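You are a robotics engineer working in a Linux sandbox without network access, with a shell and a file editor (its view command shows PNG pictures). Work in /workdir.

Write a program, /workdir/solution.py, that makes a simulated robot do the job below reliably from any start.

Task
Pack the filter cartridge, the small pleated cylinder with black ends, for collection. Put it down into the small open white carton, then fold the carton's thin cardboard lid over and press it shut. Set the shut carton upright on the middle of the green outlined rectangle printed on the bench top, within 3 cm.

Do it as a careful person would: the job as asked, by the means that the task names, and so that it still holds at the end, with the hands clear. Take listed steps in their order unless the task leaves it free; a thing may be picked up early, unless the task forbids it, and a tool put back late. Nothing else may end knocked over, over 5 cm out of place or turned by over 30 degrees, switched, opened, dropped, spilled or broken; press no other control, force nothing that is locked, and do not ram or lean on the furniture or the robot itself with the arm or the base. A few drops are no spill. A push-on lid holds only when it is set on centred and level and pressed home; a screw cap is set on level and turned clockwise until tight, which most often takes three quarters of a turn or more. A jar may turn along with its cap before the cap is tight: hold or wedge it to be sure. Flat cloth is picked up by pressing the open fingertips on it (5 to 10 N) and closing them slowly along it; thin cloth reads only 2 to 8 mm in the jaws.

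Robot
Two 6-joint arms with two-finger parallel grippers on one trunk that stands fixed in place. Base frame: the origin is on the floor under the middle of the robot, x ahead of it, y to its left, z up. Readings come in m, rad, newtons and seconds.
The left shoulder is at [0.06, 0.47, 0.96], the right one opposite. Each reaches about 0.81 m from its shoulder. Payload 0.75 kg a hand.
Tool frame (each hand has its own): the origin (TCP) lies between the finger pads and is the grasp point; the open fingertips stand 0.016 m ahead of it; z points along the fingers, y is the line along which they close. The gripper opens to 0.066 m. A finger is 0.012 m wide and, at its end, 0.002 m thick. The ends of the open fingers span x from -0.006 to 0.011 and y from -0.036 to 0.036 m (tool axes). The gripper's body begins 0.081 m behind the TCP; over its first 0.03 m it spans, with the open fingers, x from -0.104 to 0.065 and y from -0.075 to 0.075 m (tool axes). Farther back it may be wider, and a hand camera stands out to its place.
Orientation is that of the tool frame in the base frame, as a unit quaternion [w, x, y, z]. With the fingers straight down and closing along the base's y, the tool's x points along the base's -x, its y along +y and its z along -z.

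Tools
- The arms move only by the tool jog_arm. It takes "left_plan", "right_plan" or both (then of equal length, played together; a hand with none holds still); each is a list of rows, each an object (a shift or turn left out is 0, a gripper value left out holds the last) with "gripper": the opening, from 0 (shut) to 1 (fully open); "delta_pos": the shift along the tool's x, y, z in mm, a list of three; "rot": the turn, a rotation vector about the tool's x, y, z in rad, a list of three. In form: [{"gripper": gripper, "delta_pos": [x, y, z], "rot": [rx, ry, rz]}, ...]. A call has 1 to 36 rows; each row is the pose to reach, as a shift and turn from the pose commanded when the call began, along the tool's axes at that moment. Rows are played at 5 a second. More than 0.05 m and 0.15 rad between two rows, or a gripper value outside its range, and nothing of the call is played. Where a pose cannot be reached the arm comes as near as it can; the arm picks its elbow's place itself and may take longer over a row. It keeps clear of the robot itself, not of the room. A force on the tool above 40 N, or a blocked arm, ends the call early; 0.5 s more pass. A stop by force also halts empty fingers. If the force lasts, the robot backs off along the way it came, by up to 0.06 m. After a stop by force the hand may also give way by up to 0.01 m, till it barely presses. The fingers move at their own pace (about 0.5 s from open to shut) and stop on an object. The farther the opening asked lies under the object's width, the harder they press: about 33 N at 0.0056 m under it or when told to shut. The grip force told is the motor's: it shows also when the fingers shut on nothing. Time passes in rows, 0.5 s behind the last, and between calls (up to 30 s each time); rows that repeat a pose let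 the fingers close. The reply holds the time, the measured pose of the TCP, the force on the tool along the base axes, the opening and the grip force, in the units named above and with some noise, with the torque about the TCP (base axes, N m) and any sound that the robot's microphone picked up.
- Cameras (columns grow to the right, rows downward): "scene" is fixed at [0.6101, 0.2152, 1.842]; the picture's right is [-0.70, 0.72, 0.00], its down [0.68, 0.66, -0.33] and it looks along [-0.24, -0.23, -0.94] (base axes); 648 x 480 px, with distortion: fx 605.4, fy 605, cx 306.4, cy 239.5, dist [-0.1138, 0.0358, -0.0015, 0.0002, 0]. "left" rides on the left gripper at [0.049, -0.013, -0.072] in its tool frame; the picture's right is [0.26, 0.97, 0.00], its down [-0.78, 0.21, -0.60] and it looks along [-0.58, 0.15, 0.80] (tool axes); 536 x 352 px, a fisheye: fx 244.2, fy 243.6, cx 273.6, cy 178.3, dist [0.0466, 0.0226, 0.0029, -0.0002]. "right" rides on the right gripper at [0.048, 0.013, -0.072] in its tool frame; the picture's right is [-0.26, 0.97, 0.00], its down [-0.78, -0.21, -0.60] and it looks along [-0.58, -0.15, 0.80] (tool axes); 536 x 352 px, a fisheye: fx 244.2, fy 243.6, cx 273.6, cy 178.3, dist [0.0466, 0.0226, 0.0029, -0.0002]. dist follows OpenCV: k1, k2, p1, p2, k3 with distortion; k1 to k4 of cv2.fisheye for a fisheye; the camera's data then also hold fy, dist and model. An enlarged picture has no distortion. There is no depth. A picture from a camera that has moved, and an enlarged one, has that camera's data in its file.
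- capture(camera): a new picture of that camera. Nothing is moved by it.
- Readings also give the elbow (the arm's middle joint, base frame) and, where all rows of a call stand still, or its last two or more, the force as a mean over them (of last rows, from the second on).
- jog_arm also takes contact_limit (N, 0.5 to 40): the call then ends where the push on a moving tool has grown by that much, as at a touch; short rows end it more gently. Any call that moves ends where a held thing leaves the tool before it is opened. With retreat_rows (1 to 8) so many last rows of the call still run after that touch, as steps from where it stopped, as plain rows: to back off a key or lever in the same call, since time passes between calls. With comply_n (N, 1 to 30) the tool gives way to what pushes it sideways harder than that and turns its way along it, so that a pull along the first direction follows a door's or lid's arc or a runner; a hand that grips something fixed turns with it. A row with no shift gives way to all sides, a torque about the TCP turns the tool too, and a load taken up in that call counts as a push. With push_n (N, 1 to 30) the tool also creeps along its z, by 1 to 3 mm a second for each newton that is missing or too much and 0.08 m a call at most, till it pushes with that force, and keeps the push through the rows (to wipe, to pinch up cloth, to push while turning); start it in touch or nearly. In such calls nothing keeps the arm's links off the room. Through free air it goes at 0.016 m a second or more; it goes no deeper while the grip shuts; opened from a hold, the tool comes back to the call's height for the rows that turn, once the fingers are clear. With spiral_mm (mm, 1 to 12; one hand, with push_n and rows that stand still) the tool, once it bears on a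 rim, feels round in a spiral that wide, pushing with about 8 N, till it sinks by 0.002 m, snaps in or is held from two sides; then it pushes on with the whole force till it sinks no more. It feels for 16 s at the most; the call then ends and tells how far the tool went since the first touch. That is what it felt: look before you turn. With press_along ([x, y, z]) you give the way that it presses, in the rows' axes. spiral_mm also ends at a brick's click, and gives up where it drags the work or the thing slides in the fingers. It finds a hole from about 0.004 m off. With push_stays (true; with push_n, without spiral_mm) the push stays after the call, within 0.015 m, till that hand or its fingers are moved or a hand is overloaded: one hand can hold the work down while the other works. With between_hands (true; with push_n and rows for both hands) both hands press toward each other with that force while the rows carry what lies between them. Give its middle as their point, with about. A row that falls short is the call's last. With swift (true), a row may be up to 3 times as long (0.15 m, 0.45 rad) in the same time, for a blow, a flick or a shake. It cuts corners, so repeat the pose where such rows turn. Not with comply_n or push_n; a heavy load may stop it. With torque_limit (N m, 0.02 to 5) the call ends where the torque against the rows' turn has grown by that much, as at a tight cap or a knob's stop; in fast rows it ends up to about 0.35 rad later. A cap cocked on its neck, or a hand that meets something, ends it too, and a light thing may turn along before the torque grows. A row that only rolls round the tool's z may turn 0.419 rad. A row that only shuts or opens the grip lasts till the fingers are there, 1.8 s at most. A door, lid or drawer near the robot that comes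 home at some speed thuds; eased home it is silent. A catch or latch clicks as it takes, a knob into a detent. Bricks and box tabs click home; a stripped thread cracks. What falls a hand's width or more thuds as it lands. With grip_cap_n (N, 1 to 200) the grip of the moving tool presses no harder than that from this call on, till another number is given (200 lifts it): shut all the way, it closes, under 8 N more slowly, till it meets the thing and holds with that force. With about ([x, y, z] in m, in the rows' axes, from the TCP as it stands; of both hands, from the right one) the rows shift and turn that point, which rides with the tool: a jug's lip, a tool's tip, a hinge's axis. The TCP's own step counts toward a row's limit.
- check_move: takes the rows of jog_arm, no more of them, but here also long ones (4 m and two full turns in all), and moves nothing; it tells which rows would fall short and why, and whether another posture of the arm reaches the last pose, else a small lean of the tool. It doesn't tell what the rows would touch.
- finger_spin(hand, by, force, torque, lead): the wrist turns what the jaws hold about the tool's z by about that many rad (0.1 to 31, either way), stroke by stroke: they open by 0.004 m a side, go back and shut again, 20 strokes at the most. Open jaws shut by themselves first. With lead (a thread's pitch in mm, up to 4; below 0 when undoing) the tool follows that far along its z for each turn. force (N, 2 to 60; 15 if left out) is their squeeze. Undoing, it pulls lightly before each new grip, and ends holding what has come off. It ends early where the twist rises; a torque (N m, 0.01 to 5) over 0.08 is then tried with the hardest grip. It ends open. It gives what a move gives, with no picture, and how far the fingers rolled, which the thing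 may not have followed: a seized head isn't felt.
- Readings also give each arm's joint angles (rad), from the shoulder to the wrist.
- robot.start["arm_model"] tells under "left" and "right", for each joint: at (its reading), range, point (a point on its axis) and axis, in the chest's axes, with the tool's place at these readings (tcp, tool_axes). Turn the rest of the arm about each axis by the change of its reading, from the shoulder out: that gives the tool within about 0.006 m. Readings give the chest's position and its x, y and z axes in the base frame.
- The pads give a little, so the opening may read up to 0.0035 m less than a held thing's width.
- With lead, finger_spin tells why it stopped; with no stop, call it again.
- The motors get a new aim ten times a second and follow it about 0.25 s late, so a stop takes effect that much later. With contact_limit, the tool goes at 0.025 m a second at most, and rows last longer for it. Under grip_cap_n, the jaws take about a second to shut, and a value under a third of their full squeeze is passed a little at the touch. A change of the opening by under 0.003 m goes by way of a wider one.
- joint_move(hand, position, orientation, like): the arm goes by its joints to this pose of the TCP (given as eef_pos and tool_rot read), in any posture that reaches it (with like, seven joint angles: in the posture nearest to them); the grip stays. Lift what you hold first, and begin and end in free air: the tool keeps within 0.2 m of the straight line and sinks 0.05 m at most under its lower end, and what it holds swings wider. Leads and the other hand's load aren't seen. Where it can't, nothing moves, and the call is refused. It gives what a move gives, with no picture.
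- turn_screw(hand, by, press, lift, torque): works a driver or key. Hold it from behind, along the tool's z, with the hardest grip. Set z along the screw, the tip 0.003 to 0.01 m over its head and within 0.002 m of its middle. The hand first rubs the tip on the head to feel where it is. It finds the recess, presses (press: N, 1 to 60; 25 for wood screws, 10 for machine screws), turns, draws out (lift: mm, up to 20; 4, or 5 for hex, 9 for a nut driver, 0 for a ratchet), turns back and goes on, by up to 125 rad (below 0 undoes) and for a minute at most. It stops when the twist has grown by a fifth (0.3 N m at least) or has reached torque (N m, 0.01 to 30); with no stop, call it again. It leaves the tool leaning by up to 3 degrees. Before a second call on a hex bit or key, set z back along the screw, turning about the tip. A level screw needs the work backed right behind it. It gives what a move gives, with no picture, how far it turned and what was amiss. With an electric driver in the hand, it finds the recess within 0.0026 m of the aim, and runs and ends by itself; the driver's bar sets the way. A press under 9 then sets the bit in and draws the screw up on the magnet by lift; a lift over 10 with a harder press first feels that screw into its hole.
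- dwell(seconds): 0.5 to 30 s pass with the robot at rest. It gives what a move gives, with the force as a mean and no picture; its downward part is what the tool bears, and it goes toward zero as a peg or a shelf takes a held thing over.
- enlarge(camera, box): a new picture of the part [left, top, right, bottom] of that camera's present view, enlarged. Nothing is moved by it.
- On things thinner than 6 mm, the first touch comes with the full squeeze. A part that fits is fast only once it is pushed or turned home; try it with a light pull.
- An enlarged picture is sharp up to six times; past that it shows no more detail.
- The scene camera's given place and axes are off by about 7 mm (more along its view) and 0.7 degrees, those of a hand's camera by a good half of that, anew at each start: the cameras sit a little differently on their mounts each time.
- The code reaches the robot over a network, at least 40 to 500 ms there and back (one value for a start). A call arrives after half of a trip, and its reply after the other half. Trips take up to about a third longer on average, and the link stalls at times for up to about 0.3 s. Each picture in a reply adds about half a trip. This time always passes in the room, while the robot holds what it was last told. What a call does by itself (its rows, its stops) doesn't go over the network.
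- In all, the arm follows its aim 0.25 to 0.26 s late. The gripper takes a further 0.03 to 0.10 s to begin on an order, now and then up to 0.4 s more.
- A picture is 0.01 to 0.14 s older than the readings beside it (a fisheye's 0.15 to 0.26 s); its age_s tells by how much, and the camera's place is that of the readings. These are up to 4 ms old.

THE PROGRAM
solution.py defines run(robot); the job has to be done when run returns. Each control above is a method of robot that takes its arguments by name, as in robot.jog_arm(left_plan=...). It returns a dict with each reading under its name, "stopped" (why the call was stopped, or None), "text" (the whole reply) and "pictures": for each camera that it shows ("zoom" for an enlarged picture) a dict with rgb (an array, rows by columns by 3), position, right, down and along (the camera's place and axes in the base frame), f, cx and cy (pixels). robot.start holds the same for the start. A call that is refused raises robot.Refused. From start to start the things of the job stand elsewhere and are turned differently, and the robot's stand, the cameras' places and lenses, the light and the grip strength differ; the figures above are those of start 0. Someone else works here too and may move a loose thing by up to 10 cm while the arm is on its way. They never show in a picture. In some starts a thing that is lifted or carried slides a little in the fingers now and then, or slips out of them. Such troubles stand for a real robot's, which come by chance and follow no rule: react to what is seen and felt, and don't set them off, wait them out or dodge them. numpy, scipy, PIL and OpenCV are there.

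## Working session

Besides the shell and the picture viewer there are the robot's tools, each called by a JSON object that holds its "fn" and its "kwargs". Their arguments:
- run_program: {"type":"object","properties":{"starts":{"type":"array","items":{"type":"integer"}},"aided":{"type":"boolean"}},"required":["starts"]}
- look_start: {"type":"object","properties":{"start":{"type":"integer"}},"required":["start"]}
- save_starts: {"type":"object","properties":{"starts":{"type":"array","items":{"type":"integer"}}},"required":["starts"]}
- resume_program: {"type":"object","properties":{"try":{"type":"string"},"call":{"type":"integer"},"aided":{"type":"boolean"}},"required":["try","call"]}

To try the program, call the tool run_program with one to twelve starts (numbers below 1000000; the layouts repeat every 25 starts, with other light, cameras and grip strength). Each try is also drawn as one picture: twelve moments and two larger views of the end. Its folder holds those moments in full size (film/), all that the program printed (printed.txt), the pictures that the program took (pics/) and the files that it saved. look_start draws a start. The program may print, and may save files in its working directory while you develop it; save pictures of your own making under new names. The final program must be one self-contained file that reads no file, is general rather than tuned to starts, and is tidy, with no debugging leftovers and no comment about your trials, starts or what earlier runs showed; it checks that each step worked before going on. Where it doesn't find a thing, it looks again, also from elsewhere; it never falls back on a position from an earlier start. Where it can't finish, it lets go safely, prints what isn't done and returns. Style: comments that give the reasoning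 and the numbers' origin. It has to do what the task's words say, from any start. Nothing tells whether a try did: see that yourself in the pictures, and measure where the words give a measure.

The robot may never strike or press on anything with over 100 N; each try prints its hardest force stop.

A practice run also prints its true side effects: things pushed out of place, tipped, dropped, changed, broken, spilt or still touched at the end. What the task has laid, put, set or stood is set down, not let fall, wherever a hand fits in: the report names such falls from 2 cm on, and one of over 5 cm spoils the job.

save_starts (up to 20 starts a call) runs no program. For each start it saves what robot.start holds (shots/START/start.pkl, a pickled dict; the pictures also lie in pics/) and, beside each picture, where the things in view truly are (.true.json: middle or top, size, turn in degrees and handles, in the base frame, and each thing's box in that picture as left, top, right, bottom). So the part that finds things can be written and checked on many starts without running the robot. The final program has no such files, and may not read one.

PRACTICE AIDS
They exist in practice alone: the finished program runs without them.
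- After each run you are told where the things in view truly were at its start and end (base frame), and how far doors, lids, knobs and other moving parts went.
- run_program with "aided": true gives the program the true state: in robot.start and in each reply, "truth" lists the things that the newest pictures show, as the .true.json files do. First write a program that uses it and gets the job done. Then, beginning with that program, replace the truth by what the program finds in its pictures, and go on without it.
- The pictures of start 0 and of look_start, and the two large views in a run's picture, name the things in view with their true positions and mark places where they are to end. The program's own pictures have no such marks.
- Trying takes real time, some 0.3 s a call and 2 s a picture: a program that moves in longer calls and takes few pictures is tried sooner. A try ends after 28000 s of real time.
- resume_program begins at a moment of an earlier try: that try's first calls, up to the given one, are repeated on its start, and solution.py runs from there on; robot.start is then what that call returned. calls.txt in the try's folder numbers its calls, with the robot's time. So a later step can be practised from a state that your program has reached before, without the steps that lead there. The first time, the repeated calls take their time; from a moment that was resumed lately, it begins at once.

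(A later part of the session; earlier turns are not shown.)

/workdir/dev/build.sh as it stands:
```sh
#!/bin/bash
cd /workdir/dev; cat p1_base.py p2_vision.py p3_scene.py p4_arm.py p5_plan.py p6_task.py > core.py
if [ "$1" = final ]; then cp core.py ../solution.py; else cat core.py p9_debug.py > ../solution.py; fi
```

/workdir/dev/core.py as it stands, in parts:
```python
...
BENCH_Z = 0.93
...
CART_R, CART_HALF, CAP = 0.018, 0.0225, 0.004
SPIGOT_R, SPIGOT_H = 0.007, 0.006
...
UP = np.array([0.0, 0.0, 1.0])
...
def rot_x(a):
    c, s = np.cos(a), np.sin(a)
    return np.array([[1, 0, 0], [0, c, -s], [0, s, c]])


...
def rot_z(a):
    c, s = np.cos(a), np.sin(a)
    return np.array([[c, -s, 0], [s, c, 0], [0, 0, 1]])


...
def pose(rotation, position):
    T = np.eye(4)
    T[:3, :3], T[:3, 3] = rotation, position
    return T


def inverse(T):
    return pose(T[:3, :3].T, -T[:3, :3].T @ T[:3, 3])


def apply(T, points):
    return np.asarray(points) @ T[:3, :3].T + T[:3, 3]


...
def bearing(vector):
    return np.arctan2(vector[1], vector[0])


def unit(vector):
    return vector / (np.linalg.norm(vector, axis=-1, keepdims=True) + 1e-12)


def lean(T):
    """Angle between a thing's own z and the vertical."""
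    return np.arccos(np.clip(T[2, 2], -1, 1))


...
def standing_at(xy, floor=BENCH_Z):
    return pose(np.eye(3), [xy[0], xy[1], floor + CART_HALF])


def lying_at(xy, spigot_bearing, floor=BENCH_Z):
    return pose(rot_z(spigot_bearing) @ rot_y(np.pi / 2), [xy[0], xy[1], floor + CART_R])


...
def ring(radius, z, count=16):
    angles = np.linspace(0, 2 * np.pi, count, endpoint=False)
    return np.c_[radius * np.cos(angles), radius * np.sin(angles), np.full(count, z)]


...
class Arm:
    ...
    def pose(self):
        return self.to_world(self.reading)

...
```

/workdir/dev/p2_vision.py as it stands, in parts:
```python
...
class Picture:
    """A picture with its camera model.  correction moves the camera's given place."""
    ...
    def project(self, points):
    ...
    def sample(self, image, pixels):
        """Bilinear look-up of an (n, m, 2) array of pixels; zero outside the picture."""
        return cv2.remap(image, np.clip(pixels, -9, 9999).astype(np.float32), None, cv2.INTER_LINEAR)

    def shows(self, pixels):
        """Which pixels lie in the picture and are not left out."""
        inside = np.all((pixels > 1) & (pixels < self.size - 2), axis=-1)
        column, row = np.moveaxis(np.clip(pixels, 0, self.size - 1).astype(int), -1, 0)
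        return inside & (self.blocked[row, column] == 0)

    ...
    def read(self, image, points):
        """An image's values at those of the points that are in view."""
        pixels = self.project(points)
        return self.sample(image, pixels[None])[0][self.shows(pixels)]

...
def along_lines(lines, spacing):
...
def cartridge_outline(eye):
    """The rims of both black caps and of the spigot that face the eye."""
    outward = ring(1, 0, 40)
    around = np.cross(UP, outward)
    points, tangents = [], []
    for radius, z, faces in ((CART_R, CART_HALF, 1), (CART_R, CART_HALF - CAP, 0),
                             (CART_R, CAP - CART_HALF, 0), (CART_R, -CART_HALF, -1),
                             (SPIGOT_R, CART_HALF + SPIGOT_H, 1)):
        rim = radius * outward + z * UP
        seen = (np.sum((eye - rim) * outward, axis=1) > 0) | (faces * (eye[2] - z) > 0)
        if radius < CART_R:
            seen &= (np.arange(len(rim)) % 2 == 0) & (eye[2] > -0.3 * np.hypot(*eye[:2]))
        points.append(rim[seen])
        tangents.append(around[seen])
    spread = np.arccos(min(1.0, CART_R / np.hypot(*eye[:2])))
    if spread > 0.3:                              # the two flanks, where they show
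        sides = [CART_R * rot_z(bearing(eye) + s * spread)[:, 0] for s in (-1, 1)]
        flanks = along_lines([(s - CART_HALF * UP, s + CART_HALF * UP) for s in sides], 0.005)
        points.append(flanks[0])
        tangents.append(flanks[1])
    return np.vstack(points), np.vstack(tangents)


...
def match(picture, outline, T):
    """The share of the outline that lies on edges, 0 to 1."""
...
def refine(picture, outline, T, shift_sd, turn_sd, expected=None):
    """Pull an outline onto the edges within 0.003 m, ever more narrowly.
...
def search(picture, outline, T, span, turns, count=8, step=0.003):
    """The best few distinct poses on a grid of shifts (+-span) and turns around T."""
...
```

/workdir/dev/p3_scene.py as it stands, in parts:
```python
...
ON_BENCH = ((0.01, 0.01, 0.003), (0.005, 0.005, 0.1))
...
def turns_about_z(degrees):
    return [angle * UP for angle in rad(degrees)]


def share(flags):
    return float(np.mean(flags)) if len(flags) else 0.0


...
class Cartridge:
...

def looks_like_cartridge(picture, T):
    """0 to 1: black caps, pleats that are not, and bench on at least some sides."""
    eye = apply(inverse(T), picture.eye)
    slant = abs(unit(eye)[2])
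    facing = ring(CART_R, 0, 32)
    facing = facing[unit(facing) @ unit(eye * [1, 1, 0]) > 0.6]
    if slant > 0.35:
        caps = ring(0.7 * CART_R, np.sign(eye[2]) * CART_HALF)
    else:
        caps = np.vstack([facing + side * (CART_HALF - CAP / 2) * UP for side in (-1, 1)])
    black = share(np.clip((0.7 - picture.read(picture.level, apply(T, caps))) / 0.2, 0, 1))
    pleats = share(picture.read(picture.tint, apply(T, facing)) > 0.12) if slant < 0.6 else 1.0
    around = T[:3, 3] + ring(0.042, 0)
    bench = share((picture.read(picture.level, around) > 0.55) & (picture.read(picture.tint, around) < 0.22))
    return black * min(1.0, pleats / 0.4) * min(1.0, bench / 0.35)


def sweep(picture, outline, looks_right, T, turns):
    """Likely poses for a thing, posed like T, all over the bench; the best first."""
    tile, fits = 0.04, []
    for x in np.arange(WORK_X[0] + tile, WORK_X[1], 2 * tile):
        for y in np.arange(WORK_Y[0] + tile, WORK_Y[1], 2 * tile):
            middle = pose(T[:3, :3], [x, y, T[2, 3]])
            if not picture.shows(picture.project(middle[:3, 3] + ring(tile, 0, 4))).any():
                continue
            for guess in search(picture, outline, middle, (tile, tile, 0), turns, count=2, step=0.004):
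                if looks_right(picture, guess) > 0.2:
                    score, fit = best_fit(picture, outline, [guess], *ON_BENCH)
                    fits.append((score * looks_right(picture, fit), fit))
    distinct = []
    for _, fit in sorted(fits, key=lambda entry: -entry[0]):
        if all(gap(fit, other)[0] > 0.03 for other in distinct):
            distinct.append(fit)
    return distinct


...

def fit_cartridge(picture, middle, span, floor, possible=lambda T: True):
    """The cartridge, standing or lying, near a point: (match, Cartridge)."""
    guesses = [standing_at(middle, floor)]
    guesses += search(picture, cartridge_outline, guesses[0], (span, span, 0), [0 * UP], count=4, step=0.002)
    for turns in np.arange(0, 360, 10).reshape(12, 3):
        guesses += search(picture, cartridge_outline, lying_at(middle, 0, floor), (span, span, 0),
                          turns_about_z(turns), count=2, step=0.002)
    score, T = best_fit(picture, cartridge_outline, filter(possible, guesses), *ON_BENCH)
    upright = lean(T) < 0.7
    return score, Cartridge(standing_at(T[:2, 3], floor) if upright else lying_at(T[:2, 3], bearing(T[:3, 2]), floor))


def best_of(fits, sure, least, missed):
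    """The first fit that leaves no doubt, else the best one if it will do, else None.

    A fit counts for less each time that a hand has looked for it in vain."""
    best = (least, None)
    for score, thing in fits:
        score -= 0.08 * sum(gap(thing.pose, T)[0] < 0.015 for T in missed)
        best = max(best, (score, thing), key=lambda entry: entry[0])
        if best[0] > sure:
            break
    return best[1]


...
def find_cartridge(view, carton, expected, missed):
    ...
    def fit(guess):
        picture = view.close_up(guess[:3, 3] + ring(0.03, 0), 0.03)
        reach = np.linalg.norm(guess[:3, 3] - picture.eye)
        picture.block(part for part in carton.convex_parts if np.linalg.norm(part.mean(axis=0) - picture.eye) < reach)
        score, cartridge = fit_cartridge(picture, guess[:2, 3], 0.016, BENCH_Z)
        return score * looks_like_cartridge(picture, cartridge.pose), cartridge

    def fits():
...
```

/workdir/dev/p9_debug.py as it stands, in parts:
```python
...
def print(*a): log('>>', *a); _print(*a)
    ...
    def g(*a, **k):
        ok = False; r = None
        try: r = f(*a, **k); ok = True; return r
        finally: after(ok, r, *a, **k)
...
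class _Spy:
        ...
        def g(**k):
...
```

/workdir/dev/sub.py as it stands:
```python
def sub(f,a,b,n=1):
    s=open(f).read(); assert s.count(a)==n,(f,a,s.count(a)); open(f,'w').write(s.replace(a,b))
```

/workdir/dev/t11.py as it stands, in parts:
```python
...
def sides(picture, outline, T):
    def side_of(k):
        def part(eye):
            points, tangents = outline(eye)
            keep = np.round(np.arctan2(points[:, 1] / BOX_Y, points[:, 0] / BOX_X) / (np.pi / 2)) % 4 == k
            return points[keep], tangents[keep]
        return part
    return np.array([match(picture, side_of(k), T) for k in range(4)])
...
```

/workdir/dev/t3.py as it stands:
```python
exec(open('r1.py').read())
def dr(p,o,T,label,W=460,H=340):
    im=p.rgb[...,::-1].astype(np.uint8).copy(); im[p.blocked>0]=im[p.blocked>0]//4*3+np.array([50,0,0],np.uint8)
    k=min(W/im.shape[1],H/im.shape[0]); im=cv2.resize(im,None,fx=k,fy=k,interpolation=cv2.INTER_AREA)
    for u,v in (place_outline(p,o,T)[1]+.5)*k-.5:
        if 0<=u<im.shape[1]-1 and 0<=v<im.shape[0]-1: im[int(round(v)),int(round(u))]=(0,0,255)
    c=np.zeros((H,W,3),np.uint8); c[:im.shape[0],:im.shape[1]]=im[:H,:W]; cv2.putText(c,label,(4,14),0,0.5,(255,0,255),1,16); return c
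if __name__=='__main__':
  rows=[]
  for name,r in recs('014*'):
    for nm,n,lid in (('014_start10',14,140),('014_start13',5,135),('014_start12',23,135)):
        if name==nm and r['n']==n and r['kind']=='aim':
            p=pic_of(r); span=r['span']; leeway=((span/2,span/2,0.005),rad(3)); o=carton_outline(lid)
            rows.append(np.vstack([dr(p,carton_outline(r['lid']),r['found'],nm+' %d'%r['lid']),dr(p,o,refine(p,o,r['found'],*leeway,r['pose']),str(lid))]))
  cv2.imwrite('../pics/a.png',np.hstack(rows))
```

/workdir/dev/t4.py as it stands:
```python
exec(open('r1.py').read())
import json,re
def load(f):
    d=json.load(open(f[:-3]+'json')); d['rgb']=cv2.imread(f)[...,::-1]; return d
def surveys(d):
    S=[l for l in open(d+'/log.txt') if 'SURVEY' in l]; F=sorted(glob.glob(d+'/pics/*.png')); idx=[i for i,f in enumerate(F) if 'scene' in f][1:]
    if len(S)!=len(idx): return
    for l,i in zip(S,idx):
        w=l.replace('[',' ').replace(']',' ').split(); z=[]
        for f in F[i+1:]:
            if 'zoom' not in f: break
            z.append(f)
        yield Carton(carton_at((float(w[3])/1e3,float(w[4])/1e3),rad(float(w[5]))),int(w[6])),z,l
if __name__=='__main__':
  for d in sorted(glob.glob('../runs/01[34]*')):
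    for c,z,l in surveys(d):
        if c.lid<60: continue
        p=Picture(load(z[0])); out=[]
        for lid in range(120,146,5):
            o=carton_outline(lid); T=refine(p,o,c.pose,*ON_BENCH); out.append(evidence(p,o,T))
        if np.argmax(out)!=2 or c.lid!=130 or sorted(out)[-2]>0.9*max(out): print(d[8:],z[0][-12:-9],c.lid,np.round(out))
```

View /workdir/pics/a.png

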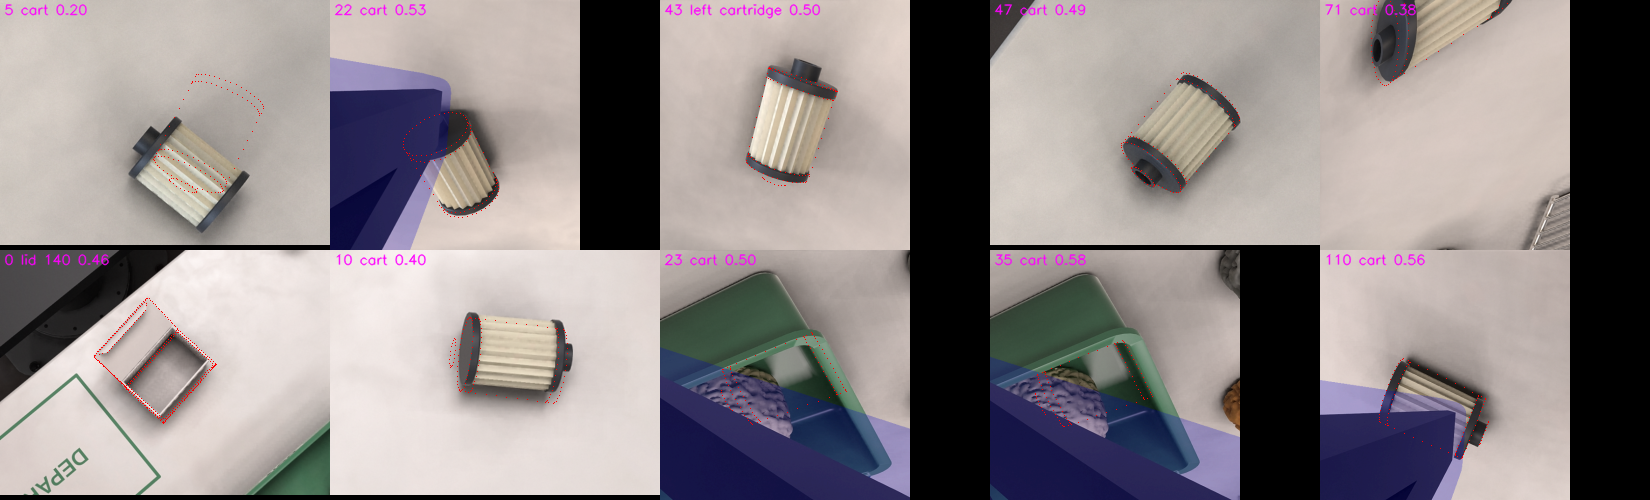

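```bash
cd /workdir/dev && export OMP_NUM_THREADS=1 OPENBLAS_NUM_THREADS=1 && python - <<'P'
from sub import sub
s=open('p3_scene.py').read(); a=s.index('def looks_like_cartridge'); b=s.index('def sweep')
s=s[:a]+'''def looks_like_cartridge(picture, T):
    """0 to 1: black caps, much lighter pleats between them, and bench on at least some sides."""
    def blackness(points):
        pixels = picture.project(apply(T, points))[None]
        dark = np.clip((0.75 - picture.sample(picture.level, pixels)) / 0.2, 0, 1)
        return share((dark * (picture.sample(picture.tint, pixels) < 0.3) * picture.shows(pixels))[0])
    eye = apply(inverse(T), picture.eye)
    slant, near = abs(unit(eye)[2]), np.sign(eye[2]) * UP
    facing = ring(CART_R, 0, 32)
    facing = facing[unit(facing) @ unit(eye * [1, 1, 0]) > 0.6]
    band = (CART_HALF - CAP / 2) * near
    score = blackness(ring(0.7 * CART_R, 0) + CART_HALF * near if slant > 0.35 else facing + band)
    if slant < 0.65:                              # else the flank is too foreshortened to judge
        pleats, cap = (share(picture.read(picture.level, apply(T, part))) for part in (facing, facing - band))
        score *= min(1.0, blackness(facing - band) / 0.5) * np.clip((pleats / (cap + 0.02) - 1) / 0.3, 0, 1)
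    around = T[:3, 3] + ring(0.042, 0)
    bench = share((picture.read(picture.level, around) > 0.55) & (picture.read(picture.tint, around) < 0.22))
    return score * min(1.0, bench / 0.35)


'''+s[b:]
a=s.index('def fit_cartridge'); b=s.index('def best_of')
s=s[:a]+'''def fit_cartridge(picture, middle, span, floor, plausible):
    """The cartridge, standing or lying, near a point: (match, Cartridge).

    plausible(T), 0 to 1, weeds out the many fits that the pleats' own edges allow."""
    guesses = search(picture, cartridge_outline, standing_at(middle, floor), (span, span, 0), [0 * UP],
                     count=4, step=0.002)
    for turns in np.arange(0, 180, 7.5).reshape(8, 3):
        guesses += search(picture, cartridge_outline, lying_at(middle, 0, floor), (span, span, 0),
                          turns_about_z(turns), count=4, step=0.002)
    fits = [refine(picture, cartridge_outline, T, *ON_BENCH) for T in guesses if plausible(T) > 0.1]
    if not fits:
        return 0.0, Cartridge(guesses[0])
    score, T = max(((match(picture, cartridge_outline, T) * plausible(T), T) for T in fits), key=lambda fit: fit[0])
    if lean(T) < 0.7:
        return score, Cartridge(standing_at(T[:2, 3], floor))
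    # Only the spigot tells one end from the other.
    T = max((T, T @ pose(rot_x(np.pi), 0)), key=partial(evidence, picture, cartridge_outline))
    return match(picture, cartridge_outline, T) * plausible(T), Cartridge(lying_at(T[:2, 3], bearing(T[:3, 2]), floor))


'''+s[b:]
open('p3_scene.py','w').write(s)
sub('p3_scene.py','''        score, cartridge = fit_cartridge(picture, guess[:2, 3], 0.016, BENCH_Z)
        return score * looks_like_cartridge(picture, cartridge.pose), cartridge
''','''        return fit_cartridge(picture, guess[:2, 3], 0.016, BENCH_Z, partial(looks_like_cartridge, picture))
''')
sub('p2_vision.py','''        sides = [CART_R * rot_z(bearing(eye) + s * spread)[:, 0] for s in (-1, 1)]
        flanks = along_lines([(s - CART_HALF * UP, s + CART_HALF * UP) for s in sides], 0.005)
        points.append(flanks[0])
        tangents.append(flanks[1])
''','''        sides = [rot_z(bearing(eye) + s * spread)[:, 0] for s in (-1, 1)]
        flanks = [along_lines([(CART_R * s - CART_HALF * UP, CART_R * s + CART_HALF * UP) for s in sides], 0.005)]
        if eye[2] > -0.1 * np.hypot(*eye[:2]):
            flanks.append(along_lines([(SPIGOT_R * s + CART_HALF * UP, SPIGOT_R * s + (CART_HALF + SPIGOT_H) * UP)
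                                       for s in sides], 0.002))
        points += [flank[0] for flank in flanks]
        tangents += [flank[1] for flank in flanks]
''')
P
./build.sh; cat > t16.py <<'P'
# replay cartridge finding on saved scene pictures and on every saved scene zoom that shows it
exec(open('t4.py').read().split("if __name__")[0])
exec(open('t3.py').read().split("if __name__")[0].split('\n',1)[1])
def one(f):
    p=Picture(load(f)); out=[]
    for T,turns in ((standing_at((0, 0)), [0]), (lying_at((0, 0), 0), np.arange(0, 180, 15))):
        out.append([('%.2f*%.2f'%(match(p,cartridge_outline,g),looks_like_cartridge(p,g)),np.round(g[:2,3]*1e3).astype(int).tolist()) for g in sweep(p,cartridge_outline,looks_like_cartridge,T,turns_about_z(turns))[:3]])
    return f[8:],out
J=[]
for r,idx in (('14',(3,4,5)),('17',(2,)),('22',(2,4)),('24',(2,3))):
    F=sorted(glob.glob(f'../runs/017_start{r}/pics/*scene.png'),key=lambda f:int(f.split('/')[-1].split('_')[0])); J+=[F[i] for i in idx]
from multiprocessing import Pool
for r in Pool(2).map(one,J): print(*r)
P
time python t16.py
```

```text
017_start14/pics/046_scene.png [[('0.25*0.89', [241, -175]), ('0.23*0.89', [241, -207]), ('0.23*0.89', [242, 35])], [('0.54*1.00', [395, 196]), ('0.44*0.83', [238, -234]), ('0.41*0.89', [237, 418])]]
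017_start14/pics/079_scene.png [[('0.26*0.89', [241, -175]), ('0.23*0.89', [241, -207]), ('0.23*0.89', [241, -130])], [('0.54*1.00', [395, 196]), ('0.44*0.83', [238, -234]), ('0.41*0.89', [237, 418])]]
017_start14/pics/131_scene.png [[('0.26*0.89', [241, -175]), ('0.23*0.89', [241, -131]), ('0.23*0.89', [242, 35])], [('0.54*1.00', [395, 196]), ('0.40*0.89', [237, 371]), ('0.40*0.89', [237, 308])]]
017_start17/pics/032_scene.png [[('0.38*0.88', [497, 11]), ('0.28*0.90', [403, 124]), ('0.23*0.89', [235, -47])], [('0.58*1.00', [351, 241]), ('0.28*0.74', [235, -124]), ('0.25*0.71', [236, -87])]]
017_start22/pics/029_scene.png [[('0.35*0.85', [384, -81]), ('0.30*0.89', [297, 33]), ('0.28*0.89', [296, -206])], [('0.45*0.96', [442, 209]), ('0.35*0.89', [291, -9]), ('0.32*0.52', [291, -42])]]
017_start22/pics/140_scene.png [[('0.36*0.86', [384, -81]), ('0.30*0.89', [297, 33]), ('0.28*0.89', [296, -206])], [('0.58*1.00', [410, 264]), ('0.33*0.84', [291, -9]), ('0.32*0.47', [292, -42])]]
017_start24/pics/034_scene.png [[('0.36*0.65', [569, 51]), ('0.20*1.00', [301, -122]), ('0.19*1.00', [481, -243])], []]
017_start24/pics/048_scene.png [[('0.36*0.65', [569, 51]), ('0.20*1.00', [301, -123]), ('0.20*1.00', [384, -242])], [('0.19*0.54', [276, 201])]]
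real	0m12.917s
user	0m23.817s
sys	0m0.142s
```

```bash
cd /workdir/dev; ls; wc -l p*.py; cat build.sh; ls ../runs | tail -30
```

```text
arm0.py
build.sh
c1.py
cam0.py
core.py
d1.py
dm.py
dm2.py
e2.py
e3.py
e4.py
e5.py
e5x.py
e6.py
e7.py
ev.sh
f1.py
f2.py
f3.py
fl.pkl
kin0.py
lg.sh
mont.py
p1_base.py
p2_vision.py
p3_scene.py
p4_arm.py
p5_plan.py
p6_task.py
p8_lay.py
p9_debug.py
pr.sh
r1.py
s1.py
sub.py
t1.py
t10.py
t11.pkl
t11.py
t12.py
t13.py
t14.py
t15.py
t16.py
t2.py
t3.py
t4.py
t5.py
t6.py
t7.py
t8.py
t9.py
v1.py
v2.py
v3.py
v4.py
v5.py
v6.py
v7.py
v8.py
  276 p1_base.py
  308 p2_vision.py
  271 p3_scene.py
  187 p4_arm.py
  257 p5_plan.py
  385 p6_task.py
   23 p8_lay.py
   80 p9_debug.py
 1787 total
#!/bin/bash
cd /workdir/dev; cat p1_base.py p2_vision.py p3_scene.py p4_arm.py p5_plan.py p6_task.py > core.py
if [ "$1" = final ]; then cp core.py ../solution.py; else cat core.py p9_debug.py > ../solution.py; fi
013_start2
013_start4
013_start5
013_start6
013_start7
013_start8
014_start10
014_start11
014_start12
014_start13
014_start8
014_start9
015_start39
015_start40
015_start41
015_start42
015_start44
015_start45
015_start46
015_start47
015_start48
015_start49
016_start14
016_start17
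016_start22
016_start24
017_start14
017_start17
017_start22
017_start24
```

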